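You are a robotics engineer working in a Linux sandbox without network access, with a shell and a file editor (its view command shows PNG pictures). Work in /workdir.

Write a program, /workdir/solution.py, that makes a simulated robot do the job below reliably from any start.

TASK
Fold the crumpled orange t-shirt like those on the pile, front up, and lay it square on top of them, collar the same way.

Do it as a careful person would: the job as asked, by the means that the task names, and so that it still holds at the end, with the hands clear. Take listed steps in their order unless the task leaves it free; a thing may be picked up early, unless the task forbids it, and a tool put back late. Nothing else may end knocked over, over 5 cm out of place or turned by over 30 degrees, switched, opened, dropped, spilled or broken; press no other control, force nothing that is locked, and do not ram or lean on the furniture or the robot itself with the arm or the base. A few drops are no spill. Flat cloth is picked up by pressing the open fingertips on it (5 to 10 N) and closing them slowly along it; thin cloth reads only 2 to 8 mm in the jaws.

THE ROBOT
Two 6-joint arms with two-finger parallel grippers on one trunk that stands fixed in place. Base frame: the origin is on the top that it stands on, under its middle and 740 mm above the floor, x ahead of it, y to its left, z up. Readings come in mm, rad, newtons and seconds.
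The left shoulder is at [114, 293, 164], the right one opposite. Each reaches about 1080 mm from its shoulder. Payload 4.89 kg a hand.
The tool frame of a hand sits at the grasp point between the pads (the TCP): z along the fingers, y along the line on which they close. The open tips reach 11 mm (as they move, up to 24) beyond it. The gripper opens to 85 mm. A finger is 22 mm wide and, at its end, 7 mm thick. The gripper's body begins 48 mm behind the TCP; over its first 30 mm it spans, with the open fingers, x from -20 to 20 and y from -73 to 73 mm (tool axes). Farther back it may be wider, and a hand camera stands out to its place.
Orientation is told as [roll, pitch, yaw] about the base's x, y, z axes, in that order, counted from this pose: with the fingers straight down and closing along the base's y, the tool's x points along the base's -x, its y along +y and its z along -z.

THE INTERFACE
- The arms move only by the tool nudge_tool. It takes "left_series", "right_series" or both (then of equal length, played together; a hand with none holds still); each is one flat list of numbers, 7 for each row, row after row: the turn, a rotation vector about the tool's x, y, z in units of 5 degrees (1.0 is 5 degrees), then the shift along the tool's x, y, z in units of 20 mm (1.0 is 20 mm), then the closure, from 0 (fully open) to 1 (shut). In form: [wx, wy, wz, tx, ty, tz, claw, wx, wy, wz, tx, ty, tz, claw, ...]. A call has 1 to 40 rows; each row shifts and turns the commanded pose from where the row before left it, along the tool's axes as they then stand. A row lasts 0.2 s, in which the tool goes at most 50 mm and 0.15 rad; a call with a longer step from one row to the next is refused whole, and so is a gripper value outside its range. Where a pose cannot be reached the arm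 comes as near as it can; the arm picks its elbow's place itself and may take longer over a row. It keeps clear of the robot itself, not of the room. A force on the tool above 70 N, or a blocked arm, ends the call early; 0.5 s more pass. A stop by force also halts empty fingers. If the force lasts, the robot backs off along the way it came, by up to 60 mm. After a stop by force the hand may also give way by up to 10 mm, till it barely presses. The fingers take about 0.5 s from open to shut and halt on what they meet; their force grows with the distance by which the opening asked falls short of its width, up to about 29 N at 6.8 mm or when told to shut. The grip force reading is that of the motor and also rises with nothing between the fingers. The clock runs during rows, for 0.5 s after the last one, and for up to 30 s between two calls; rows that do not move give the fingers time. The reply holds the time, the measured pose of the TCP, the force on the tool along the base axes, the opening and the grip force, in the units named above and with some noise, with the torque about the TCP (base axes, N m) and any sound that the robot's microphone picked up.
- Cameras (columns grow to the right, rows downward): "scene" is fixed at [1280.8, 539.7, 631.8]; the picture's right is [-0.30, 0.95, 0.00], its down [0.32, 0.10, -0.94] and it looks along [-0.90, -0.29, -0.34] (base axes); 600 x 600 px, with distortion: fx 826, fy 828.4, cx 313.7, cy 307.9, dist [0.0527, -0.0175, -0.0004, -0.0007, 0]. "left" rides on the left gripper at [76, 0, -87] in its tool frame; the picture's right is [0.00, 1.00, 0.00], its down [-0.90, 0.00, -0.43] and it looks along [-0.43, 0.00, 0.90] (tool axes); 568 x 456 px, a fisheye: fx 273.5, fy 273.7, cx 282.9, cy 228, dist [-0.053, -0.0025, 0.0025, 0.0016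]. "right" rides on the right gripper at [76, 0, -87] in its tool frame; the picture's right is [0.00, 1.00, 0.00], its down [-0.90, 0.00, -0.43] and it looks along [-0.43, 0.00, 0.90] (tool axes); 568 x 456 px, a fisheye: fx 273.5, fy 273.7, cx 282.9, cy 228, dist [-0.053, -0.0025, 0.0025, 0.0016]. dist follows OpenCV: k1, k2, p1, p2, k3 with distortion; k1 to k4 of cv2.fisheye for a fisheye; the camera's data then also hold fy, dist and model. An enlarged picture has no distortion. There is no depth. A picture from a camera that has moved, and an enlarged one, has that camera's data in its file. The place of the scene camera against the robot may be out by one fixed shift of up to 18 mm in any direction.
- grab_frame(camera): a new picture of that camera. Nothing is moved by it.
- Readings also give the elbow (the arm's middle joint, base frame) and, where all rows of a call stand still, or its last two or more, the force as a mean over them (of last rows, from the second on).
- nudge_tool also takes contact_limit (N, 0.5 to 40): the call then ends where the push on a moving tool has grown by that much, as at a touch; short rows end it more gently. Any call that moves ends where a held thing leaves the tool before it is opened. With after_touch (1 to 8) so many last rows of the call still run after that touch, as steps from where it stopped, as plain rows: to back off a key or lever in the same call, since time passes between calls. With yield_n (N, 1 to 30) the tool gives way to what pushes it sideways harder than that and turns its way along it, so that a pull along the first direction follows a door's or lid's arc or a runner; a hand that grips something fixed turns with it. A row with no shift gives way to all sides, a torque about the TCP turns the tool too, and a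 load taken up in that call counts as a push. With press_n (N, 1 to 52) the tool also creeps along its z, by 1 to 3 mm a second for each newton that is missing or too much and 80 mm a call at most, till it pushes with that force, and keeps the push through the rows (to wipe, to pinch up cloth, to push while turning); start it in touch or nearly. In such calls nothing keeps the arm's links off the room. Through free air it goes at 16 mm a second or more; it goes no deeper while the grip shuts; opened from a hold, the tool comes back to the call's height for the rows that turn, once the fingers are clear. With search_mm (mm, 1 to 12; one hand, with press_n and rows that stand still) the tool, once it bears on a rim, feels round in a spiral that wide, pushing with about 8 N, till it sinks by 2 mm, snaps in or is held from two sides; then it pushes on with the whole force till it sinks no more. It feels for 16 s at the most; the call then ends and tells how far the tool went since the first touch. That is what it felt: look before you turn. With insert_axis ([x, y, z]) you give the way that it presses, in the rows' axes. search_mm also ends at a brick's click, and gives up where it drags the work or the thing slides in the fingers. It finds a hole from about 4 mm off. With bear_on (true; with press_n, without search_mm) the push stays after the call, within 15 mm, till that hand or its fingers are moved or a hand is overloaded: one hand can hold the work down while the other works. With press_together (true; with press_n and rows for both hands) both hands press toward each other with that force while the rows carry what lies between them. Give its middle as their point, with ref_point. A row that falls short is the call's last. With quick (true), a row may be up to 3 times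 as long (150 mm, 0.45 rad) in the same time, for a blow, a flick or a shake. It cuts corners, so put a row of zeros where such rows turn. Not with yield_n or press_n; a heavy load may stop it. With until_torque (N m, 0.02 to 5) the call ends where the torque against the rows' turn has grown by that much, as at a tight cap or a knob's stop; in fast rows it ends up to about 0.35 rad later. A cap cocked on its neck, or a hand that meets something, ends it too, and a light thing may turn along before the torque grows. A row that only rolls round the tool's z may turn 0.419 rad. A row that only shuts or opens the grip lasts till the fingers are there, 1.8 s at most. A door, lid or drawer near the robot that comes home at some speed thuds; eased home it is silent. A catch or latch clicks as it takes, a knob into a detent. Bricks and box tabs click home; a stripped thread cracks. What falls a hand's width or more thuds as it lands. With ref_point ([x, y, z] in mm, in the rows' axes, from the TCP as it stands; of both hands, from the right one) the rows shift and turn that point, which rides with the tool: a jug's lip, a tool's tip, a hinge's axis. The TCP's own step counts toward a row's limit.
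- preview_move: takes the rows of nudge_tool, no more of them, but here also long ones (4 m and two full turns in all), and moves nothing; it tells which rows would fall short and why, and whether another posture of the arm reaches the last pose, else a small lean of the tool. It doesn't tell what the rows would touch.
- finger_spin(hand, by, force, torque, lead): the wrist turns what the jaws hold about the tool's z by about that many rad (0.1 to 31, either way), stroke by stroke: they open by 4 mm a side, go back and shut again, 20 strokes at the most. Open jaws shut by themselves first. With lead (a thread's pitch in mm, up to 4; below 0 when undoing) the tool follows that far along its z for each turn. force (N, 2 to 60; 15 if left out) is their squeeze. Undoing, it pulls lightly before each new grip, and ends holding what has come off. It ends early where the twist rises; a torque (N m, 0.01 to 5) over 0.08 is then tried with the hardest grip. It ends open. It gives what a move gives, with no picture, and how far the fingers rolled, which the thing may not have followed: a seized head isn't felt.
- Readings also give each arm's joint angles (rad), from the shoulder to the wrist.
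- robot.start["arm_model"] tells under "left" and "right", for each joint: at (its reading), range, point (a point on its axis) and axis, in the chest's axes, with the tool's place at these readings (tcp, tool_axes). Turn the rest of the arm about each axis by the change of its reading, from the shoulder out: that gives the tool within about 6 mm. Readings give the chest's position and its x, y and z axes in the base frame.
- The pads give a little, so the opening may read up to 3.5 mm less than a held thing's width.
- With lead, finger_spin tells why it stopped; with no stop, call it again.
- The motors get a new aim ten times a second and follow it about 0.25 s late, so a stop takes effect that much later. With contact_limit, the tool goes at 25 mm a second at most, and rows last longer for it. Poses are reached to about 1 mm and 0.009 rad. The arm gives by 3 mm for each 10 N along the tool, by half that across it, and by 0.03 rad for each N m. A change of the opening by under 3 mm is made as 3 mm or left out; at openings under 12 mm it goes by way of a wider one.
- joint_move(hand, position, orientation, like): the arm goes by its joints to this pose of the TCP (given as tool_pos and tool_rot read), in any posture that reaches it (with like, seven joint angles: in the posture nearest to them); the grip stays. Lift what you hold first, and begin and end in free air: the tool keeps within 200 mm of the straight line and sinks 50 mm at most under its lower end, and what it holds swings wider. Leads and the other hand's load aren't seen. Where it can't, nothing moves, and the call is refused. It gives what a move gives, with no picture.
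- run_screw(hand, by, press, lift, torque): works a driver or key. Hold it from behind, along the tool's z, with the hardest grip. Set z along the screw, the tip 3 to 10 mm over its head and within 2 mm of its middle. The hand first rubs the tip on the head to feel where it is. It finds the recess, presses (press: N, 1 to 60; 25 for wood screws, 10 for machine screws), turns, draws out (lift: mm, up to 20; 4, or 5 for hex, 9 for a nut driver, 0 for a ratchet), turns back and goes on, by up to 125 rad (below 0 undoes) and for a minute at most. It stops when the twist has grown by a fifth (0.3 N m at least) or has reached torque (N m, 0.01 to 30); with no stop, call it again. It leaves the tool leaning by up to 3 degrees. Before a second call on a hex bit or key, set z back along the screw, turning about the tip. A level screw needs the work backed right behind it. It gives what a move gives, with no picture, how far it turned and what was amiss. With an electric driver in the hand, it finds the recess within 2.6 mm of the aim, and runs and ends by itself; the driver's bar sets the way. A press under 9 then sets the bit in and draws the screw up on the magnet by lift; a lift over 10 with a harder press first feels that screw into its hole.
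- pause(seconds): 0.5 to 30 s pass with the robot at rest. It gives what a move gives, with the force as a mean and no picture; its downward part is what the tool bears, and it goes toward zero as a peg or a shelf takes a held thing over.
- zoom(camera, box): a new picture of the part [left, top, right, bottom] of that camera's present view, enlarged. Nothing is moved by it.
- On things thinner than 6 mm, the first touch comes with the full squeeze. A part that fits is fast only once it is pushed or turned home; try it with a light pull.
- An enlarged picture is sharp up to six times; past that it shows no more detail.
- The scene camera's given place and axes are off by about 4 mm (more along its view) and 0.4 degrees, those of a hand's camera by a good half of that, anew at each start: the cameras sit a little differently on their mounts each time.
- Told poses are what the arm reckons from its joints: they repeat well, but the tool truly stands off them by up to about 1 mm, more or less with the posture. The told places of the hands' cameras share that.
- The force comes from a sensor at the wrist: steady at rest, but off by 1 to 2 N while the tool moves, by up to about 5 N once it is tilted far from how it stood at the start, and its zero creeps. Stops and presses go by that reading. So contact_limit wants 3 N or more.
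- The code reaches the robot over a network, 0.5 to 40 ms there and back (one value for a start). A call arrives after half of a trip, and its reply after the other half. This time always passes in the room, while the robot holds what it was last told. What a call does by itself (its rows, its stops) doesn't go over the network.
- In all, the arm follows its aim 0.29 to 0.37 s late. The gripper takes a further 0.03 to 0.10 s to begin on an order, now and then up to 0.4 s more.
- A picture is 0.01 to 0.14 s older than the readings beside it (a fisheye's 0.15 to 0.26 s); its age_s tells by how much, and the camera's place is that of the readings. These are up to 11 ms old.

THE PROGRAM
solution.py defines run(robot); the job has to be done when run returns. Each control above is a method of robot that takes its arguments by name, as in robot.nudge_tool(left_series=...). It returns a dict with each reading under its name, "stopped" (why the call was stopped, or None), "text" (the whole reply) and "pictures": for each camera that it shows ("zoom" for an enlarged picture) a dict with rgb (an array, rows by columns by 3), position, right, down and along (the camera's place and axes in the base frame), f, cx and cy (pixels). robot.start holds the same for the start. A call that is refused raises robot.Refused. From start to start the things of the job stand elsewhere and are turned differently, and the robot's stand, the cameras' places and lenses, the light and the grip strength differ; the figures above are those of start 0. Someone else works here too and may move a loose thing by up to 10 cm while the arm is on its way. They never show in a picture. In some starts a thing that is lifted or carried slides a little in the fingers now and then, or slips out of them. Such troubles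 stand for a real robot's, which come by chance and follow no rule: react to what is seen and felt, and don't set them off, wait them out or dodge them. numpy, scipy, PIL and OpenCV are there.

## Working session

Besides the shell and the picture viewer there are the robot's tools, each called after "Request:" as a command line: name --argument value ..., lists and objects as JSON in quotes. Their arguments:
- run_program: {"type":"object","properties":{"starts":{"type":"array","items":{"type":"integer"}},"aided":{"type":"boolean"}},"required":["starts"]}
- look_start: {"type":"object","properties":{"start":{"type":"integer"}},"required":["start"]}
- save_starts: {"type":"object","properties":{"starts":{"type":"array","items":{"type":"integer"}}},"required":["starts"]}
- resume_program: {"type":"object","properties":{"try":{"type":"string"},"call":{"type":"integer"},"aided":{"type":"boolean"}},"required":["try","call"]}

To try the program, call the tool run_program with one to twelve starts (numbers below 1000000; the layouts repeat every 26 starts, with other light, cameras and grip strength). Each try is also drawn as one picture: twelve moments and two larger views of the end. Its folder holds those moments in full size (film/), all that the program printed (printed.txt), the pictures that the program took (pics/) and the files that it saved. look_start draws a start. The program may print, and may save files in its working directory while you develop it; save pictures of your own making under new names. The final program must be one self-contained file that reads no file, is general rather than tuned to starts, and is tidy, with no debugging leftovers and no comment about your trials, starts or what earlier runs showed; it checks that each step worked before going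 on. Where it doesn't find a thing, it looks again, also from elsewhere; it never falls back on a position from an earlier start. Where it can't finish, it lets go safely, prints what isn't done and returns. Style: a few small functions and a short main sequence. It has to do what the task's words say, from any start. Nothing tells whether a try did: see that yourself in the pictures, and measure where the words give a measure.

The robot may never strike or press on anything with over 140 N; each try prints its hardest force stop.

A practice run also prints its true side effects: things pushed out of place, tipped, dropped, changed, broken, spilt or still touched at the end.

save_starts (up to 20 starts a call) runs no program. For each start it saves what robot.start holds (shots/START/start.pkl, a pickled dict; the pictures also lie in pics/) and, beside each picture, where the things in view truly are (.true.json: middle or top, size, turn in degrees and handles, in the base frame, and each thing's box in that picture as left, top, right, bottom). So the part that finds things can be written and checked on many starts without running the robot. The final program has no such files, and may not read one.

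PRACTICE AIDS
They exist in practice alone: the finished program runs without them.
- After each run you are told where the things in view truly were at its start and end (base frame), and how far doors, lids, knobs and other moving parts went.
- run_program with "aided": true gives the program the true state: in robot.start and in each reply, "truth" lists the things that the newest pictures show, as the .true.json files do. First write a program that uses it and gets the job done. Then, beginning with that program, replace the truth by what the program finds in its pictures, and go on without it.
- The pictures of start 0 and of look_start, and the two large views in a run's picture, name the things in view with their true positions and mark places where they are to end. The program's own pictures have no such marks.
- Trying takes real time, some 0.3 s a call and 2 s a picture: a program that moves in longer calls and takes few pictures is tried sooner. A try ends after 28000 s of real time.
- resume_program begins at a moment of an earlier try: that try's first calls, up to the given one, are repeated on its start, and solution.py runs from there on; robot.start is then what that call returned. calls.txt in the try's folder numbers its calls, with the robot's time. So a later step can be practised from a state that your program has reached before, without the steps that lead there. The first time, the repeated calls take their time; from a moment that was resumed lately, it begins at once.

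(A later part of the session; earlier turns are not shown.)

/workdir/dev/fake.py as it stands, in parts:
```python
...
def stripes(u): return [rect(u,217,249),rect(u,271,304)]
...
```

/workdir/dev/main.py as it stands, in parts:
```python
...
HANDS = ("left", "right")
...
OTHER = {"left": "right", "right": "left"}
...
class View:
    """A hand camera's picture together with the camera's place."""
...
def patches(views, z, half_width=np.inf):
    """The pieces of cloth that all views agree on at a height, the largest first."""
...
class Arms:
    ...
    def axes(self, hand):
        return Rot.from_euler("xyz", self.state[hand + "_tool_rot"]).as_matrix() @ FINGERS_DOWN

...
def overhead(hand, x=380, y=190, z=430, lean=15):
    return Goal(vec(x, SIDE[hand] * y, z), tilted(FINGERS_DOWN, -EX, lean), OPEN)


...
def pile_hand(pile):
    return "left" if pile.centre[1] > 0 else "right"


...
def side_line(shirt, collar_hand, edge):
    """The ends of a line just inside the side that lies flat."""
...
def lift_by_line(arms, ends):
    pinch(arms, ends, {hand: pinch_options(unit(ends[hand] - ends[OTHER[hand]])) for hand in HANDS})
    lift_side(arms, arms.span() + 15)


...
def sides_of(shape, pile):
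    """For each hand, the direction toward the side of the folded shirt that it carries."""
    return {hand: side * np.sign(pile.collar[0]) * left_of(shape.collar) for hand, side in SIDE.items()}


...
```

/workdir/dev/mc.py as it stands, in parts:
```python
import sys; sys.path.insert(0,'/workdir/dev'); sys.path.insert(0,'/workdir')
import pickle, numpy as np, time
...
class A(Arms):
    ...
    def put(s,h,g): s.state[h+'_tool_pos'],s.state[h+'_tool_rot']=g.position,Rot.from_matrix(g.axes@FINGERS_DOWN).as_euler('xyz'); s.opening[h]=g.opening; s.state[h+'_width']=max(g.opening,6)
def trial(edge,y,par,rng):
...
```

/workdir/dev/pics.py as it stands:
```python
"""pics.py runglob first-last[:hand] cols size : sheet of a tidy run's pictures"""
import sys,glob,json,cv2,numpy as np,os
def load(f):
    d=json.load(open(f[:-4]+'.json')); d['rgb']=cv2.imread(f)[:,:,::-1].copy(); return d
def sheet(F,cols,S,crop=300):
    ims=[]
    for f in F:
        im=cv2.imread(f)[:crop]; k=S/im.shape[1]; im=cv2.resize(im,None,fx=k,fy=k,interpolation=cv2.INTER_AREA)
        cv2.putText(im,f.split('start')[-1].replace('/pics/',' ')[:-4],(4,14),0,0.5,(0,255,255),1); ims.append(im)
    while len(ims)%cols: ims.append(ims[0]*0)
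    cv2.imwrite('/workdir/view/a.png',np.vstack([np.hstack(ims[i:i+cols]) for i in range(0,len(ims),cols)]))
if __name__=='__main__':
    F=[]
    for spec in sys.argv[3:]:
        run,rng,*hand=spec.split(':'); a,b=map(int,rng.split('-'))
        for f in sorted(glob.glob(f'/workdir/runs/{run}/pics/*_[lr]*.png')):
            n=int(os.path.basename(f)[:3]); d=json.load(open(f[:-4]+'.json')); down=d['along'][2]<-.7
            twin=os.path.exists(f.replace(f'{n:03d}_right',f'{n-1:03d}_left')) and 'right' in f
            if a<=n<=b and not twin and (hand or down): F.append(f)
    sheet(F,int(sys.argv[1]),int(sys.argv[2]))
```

View /workdir/view/b.png

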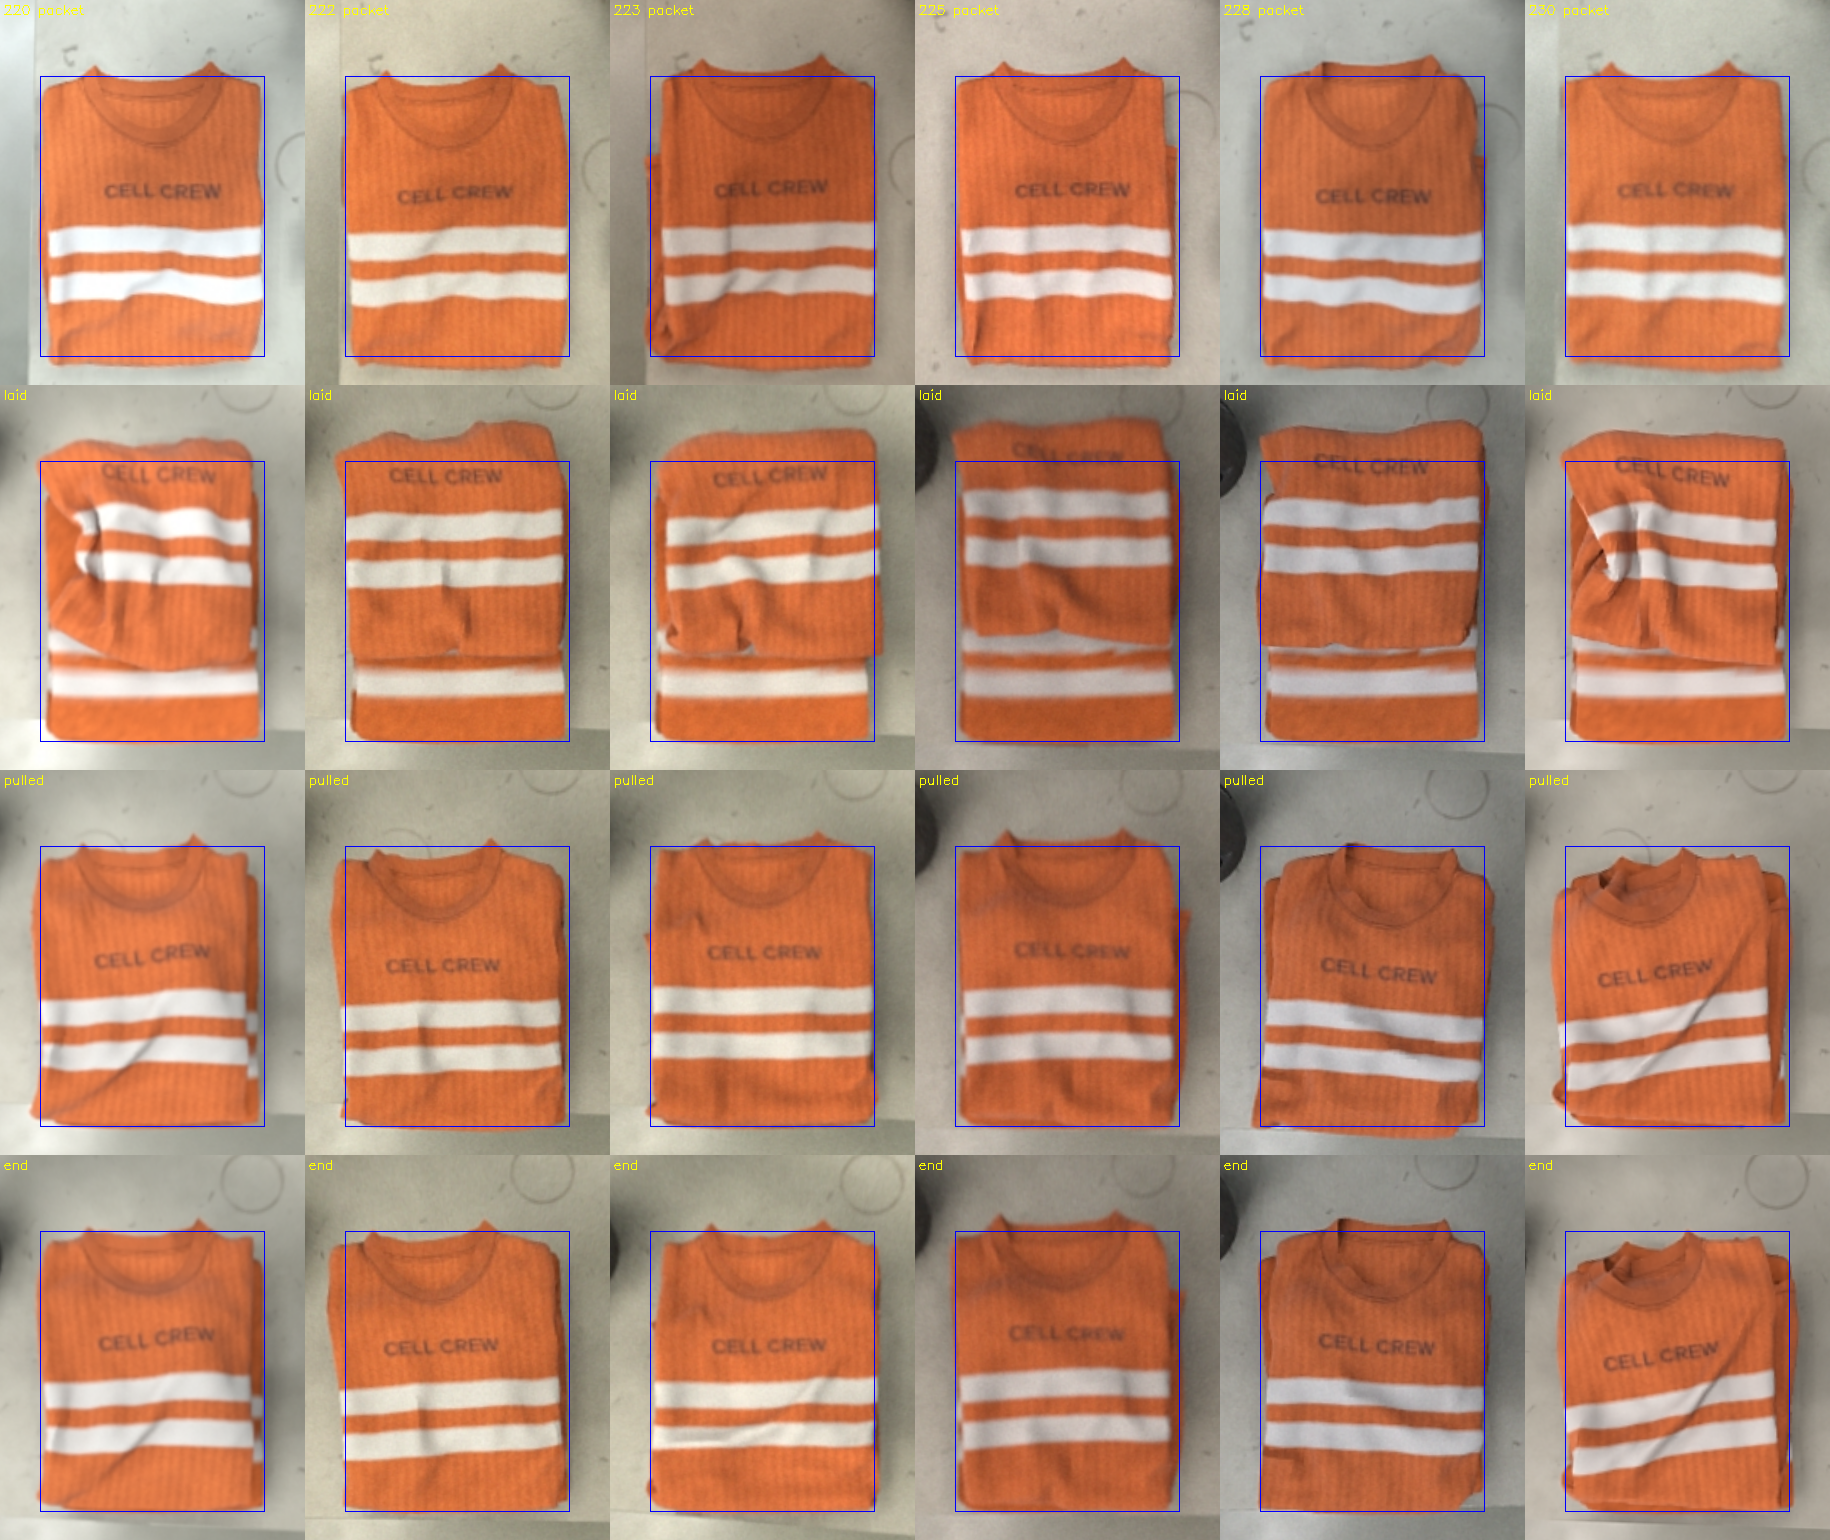

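```bash
cd /workdir && python dev/pics.py 6 320 030_start226:28-135 030_start227:28-300 030_start231:28-300
```

```text
(no output)
```

View /workdir/view/a.png

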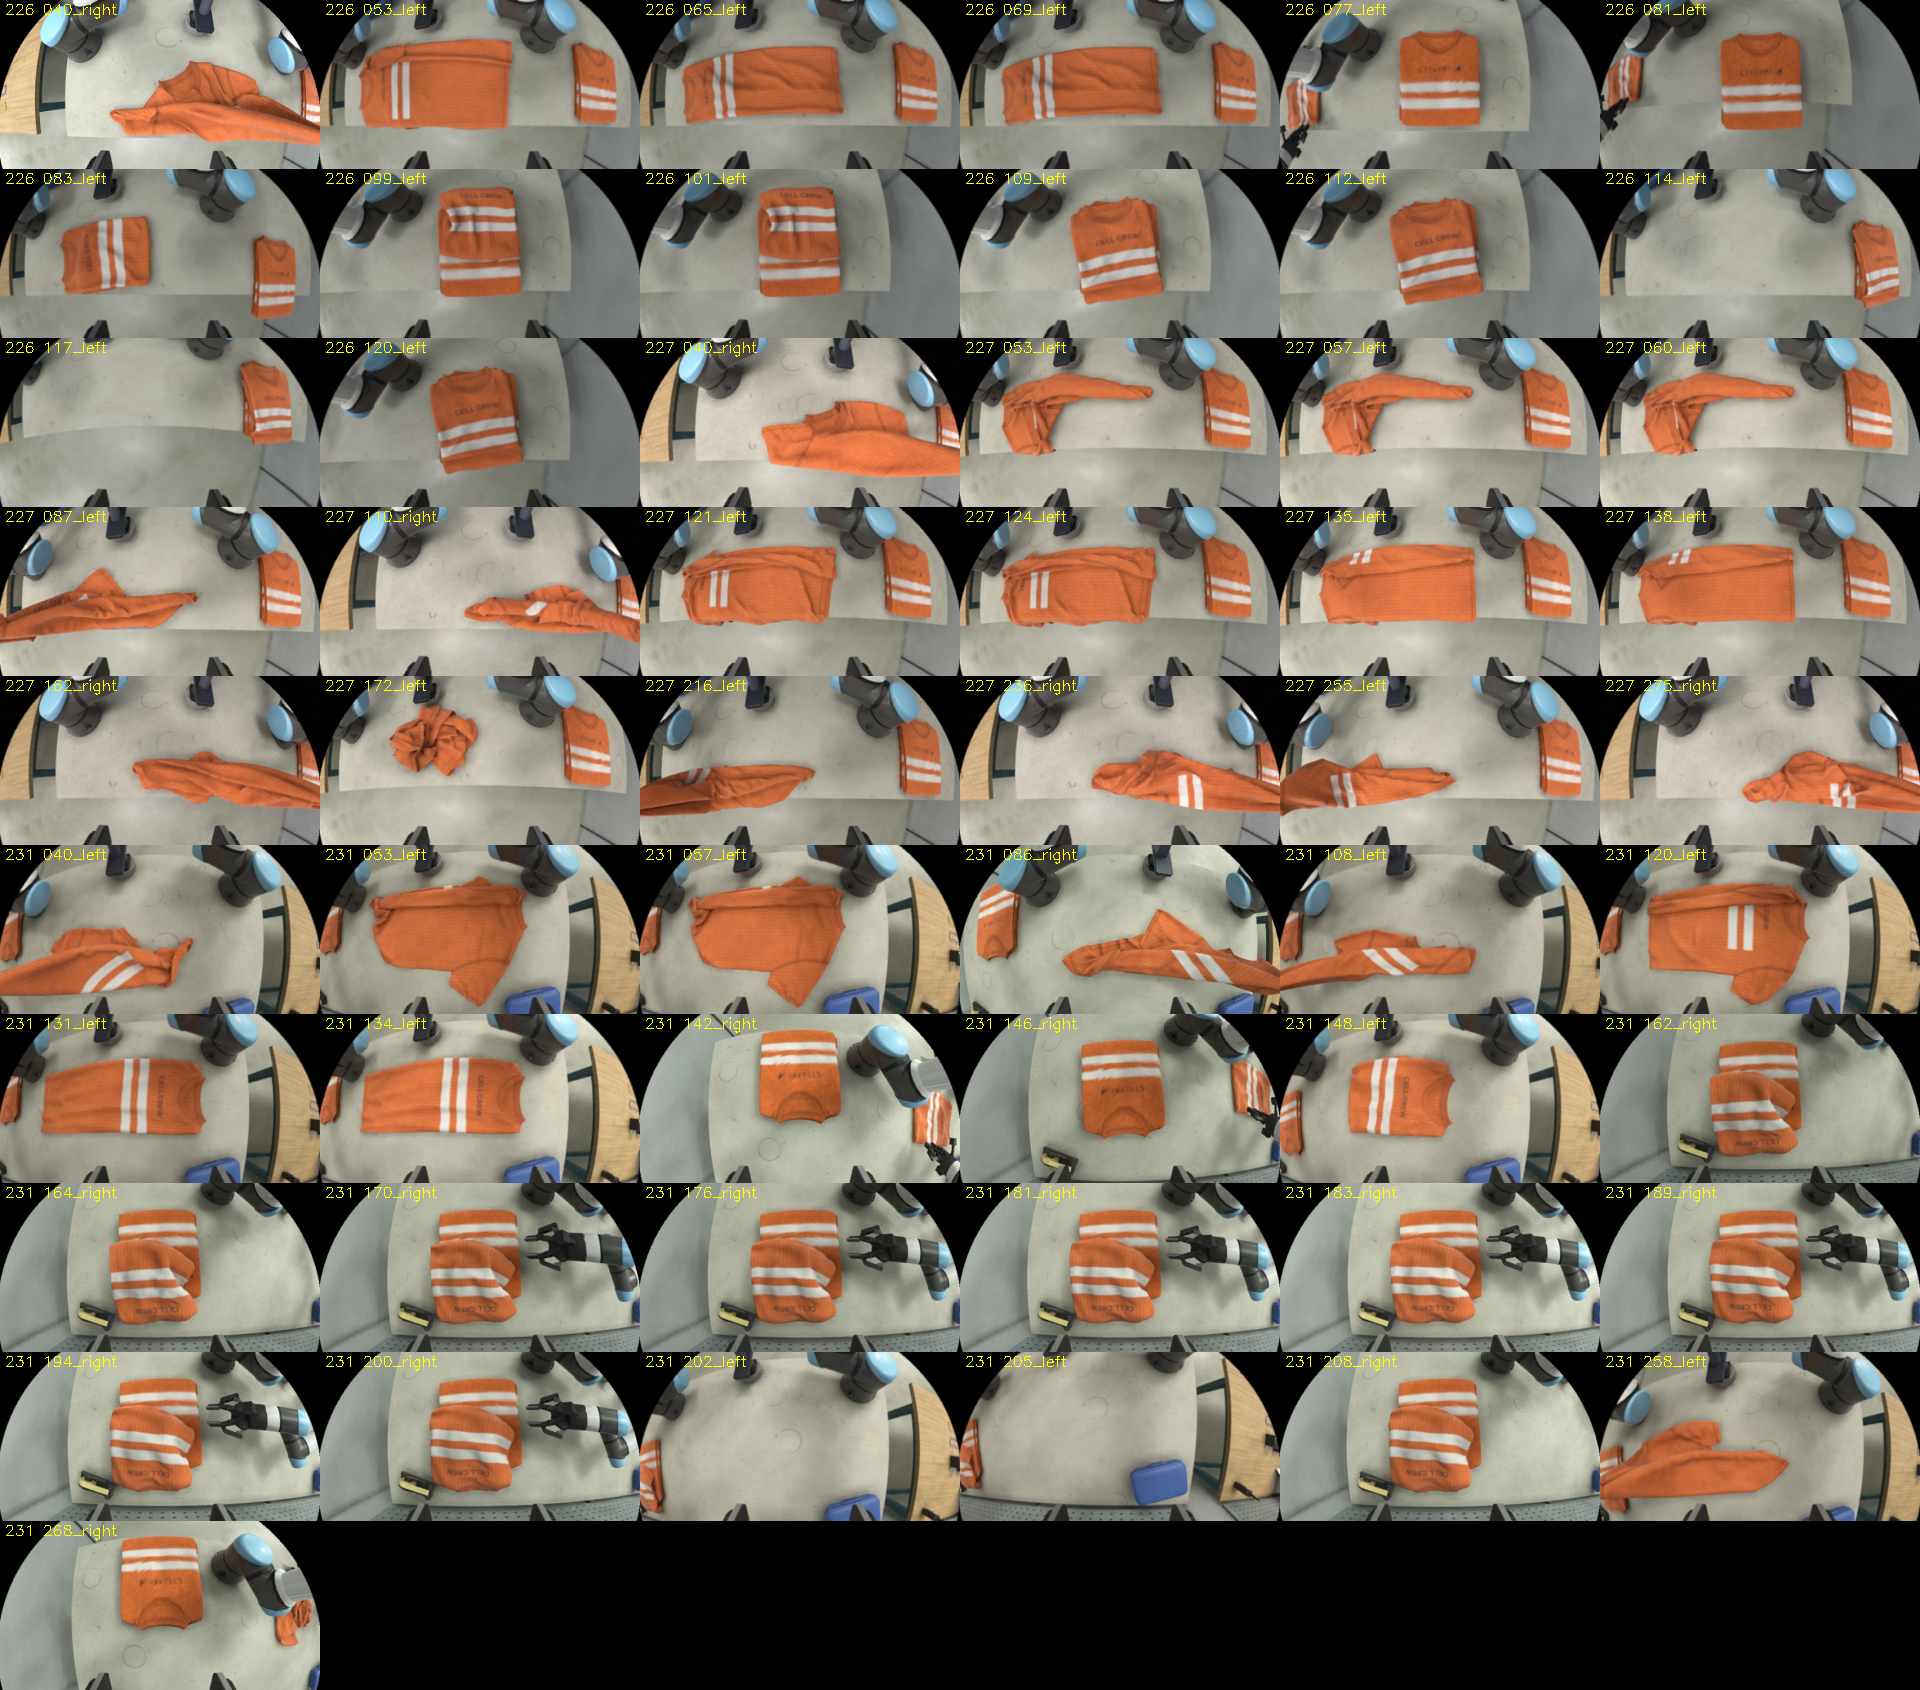

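```bash
cd /workdir && cat > /tmp/lay.py <<'E'
import sys; sys.path.insert(0,'/workdir/dev')
import mc, main
from main import *
c0=main.carried
def c(arms,pile,facing,span,middle,z,collar,pitch=0):
    g=c0(arms,pile,facing,span,middle,z,collar,pitch); S=sides_of(pile._replace(collar=collar),pile); near=pile_hand(pile)
    d=lambda h:f"in{np.degrees(np.arctan2(-g[h].axes[:2,2]@S[h],-g[h].axes[2,2])):.0f}/p{np.degrees(np.arcsin(g[h].axes[:2,2]@collar)):.0f}"
    print(f'[{d(near)} {d(OTHER[near])}]',end=''); return g
main.carried=c
rng=np.random.default_rng(0)
for e,y,p in ((465,674,-1),(410,720,-1),(465,720,-1),(365,674,-1),(430,-672,1)): mc.trial(e,y,p,rng)
E
python /tmp/lay.py | sed 's/in-0/in0/g; s/p-0/p0/g'; cat > /tmp/r227.py <<'E'
import sys; sys.path.insert(0,'/workdir/dev')
import mc, main
from main import *; from pics import load
for k,n,ch,edge in ((227,138,'right',365),(231,57,'left',430)):
    V=[View(load(f'/workdir/runs/030_start{k}/pics/{n+i:03d}_{h}.png')) for i,h in enumerate(HANDS)]
    shirt=patches(V,5,560)[0]; ends=side_line(shirt,ch,edge); print(ends)
    a=mc.A(mc.R); a.bounds=[-255,900]; a.state=dict(a.state); a.log=[]; a.stage='s'; a.n=0
    for h in HANDS: a.put(h,overhead(h))
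    try: lift_by_line(a,ends)
    except Setback as e: print(e)
    print(a.log)
E
python /tmp/r227.py; sed -n 112,135p runs/030_start227/calls.txt | tr '\n' ';'; ls runs/030_start227/pics | sed -n '/^13[0-9]/p;/^14[0-9]/p;/^15[0-9]/p' | grep png | tr '\n' ' '; ls runs/030_start230/film
```

```text
[in0/p0 in0/p0][in0/p0 in0/p0][in0/p0 in0/p0][in0/p0 in0/p0][in0/p0 in30/p0][in0/p0 in70/p-9][in-10/p0 in40/p0][in0/p26 in69/p14][in0/p50 in68/p23][in0/p55 in67/p31][in0/p40 in67/p29]465 674 -1 draw0:286@29/29,5 x369 [0, 0] lay2:-1@4/12,18 x265
[in0/p0 in0/p0][in0/p0 in0/p0][in0/p0 in0/p0][in0/p0 in0/p0][in0/p0 in30/p0][in0/p0 in70/p-2][in0/p12 in70/p9][in0/p26 in68/p24][in0/p35 in65/p35][in0/p70 in65/p37][in0/p40 in65/p35]410 720 -1 x321 [0, 0] x252
[in0/p0 in0/p0][in0/p0 in0/p0][in0/p0 in0/p0][in0/p0 in0/p0][in0/p0 in30/p0][in0/p0 in70/p-3][in0/p12 in70/p8][in0/p26 in68/p21][in0/p50 in67/p29][in0/p70 in66/p32][in0/p70 in67/p29]465 720 -1 x360 pack0:1@4/10,48 [0, -10] x259
[in0/p0 in0/p0][in0/p0 in0/p0][in0/p0 in0/p0][in0/p0 in0/p0][in0/p0 in20/p0][in0/p0 in70/p-7][in0/p12 in70/p5][in0/p41 in69/p20][in0/p50 in65/p36][in0/p55 in62/p43][in0/p55 in65/p35]365 674 -1 x315 [0, 0] x265 pull0:7@9/13,19 pull1:7@1/6,16
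[in0/p0 in0/p0][in0/p0 in0/p0][in0/p0 in0/p0][in0/p0 in0/p0][in0/p0 in30/p0][in0/p15 in70/p-2][in0/p12 in70/p8][in0/p26 in70/p10][in0/p35 in70/p10][in0/p40 in70/p10][in0/p40 in70/p0]430 -672 1 draw0:294@36/36,6 x339 [0, 0] x395 pull2:5@10/10,47 pull3:3@4/9,57 pat0:235@35/40,5 home0:246@31/31,4
{'left': array([340., 293.]), 'right': array([ 336., -285.])}
the shirt is not held by its shoulder and its hem
[]
{'left': array([378., 277.]), 'right': array([ 340., -189.])}
the shirt is not held by its shoulder and its hem
[]
112 199.0 s grab_frame;113 200.9 s nudge_tool;114 203.5 s nudge_tool;115 206.3 s nudge_tool;116 207.7 s nudge_tool;117 211.4 s nudge_tool;118 214.8 s nudge_tool;119 215.9 s nudge_tool;120 215.9 s grab_frame;121 217.1 s nudge_tool;122 217.1 s grab_frame;123 219.8 s nudge_tool;124 219.8 s grab_frame;125 221.7 s nudge_tool;126 223.5 s nudge_tool;127 228.4 s nudge_tool;128 230.8 s nudge_tool;129 235.7 s nudge_tool;130 237.8 s nudge_tool;131 239.8 s nudge_tool;132 239.8 s grab_frame;133 242.1 s nudge_tool;134 243.9 s nudge_tool;135 245.3 s nudge_tool;135_left.png 136_right.png 138_left.png 139_right.png 149_left.png 151_left.png 153_left.png 00_0s.png
01_14s.png
02_35s.png
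03_48s.png
04_61s.png
05_76s.png
06_97s.png
07_114s.png
08_133s.png
09_153s.png
10_187s.png
11_206s.png
```

View /workdir/runs/030_start227/film.png

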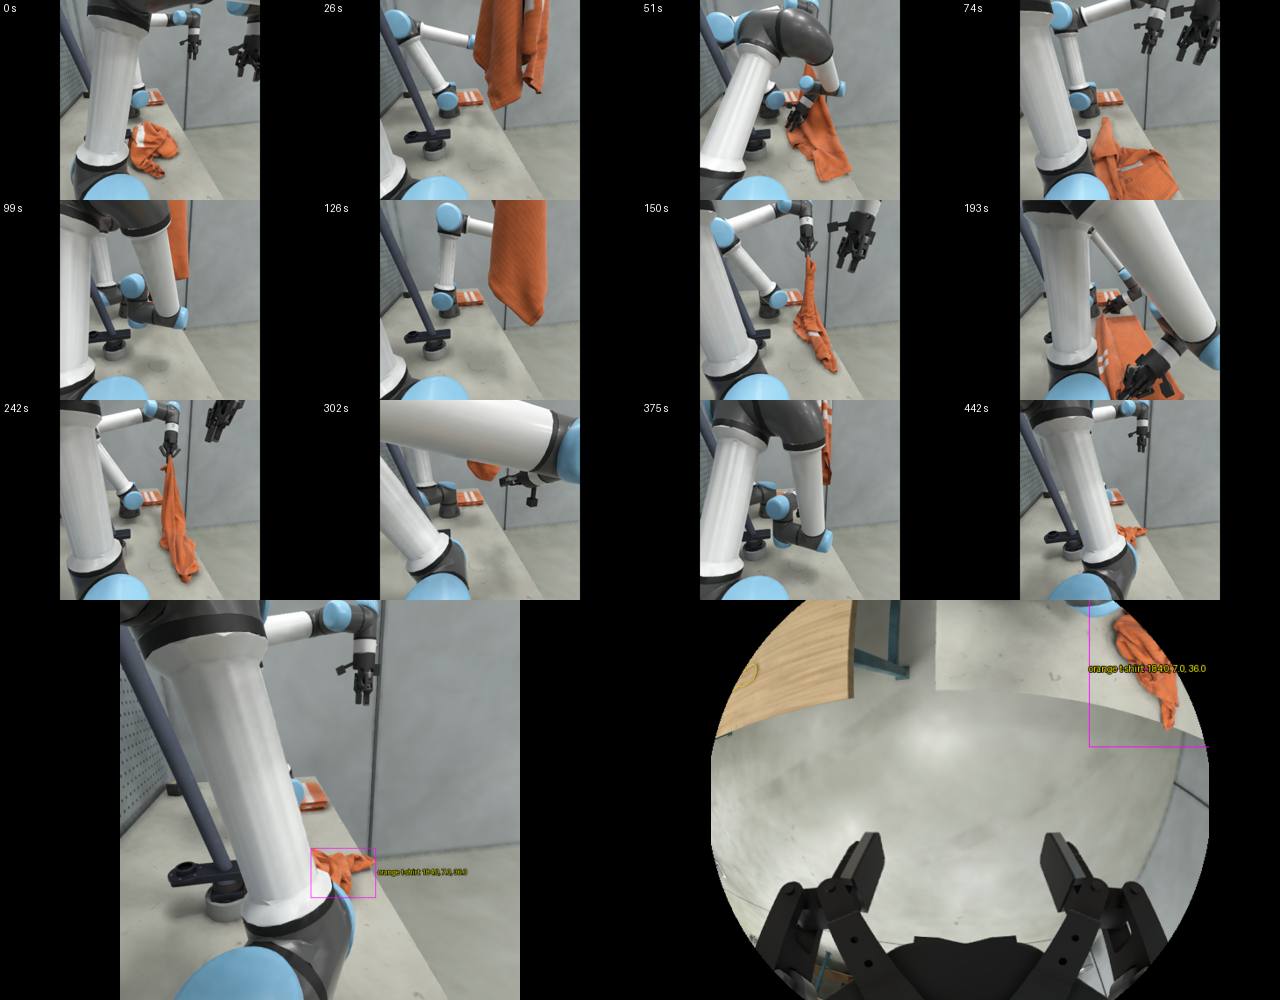

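```bash
cd /workdir && python - <<'E'
import sys,glob,os,json; sys.path.insert(0,'dev')
from pics import *
F=[f for f in sorted(glob.glob('runs/030_start227/pics/*_[lr]*.png')) if 15<int(os.path.basename(f)[:3])<35 or 175<int(os.path.basename(f)[:3])<280]
sheet(['/workdir/'+f for f in F],7,275,456)
E
cat > /tmp/sx.py <<'E'
import sys,glob,pickle; sys.path.insert(0,'/workdir/dev')
from main import *; from pics import load
def rep(n,V):
    s=patches(V,5,560)[0]
    if len(s.stripes)>200: print(n,len(s.stripes),s.stripes[:,0].min(),s.stripes[:,0].max(),end=' | ')
for f in sorted(glob.glob('/workdir/runs/029*/p*_left_lift_by_fold.pkl')):
    n=int(f.split('/')[-1][1:3]); rep(f.split('/')[-2][9:],[View(pickle.load(open(g,'rb'))) for g in (f,f.replace(f'p{n:02d}_left',f'p{n+1:02d}_right'))])
for k,n in ((226,53),(227,121),(227,135),(231,53),(231,120)): rep(k,[View(load(f'/workdir/runs/030_start{k}/pics/{n+i:03d}_{h}.png')) for i,h in enumerate(HANDS)])
E
python /tmp/sx.py
```

```text
132 3982 174.0 398.0 | 135 4543 178.0 426.0 | 135 1320 104.0 158.0 | 135 5088 154.0 434.0 | 138 3564 176.0 384.0 | 138 1358 106.0 382.0 | 138 4125 160.0 414.0 | 141 3144 178.0 350.0 | 143 4176 186.0 412.0 | 145 3419 178.0 376.0 | 147 3994 178.0 404.0 | 149 2819 190.0 360.0 | 153 3437 172.0 360.0 | 175 2590 190.0 334.0 | 179 3698 172.0 366.0 | 226 4075 162.0 390.0 | 227 2918 166.0 322.0 | 227 1197 92.0 142.0 | 231 3056 182.0 346.0 | 
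```

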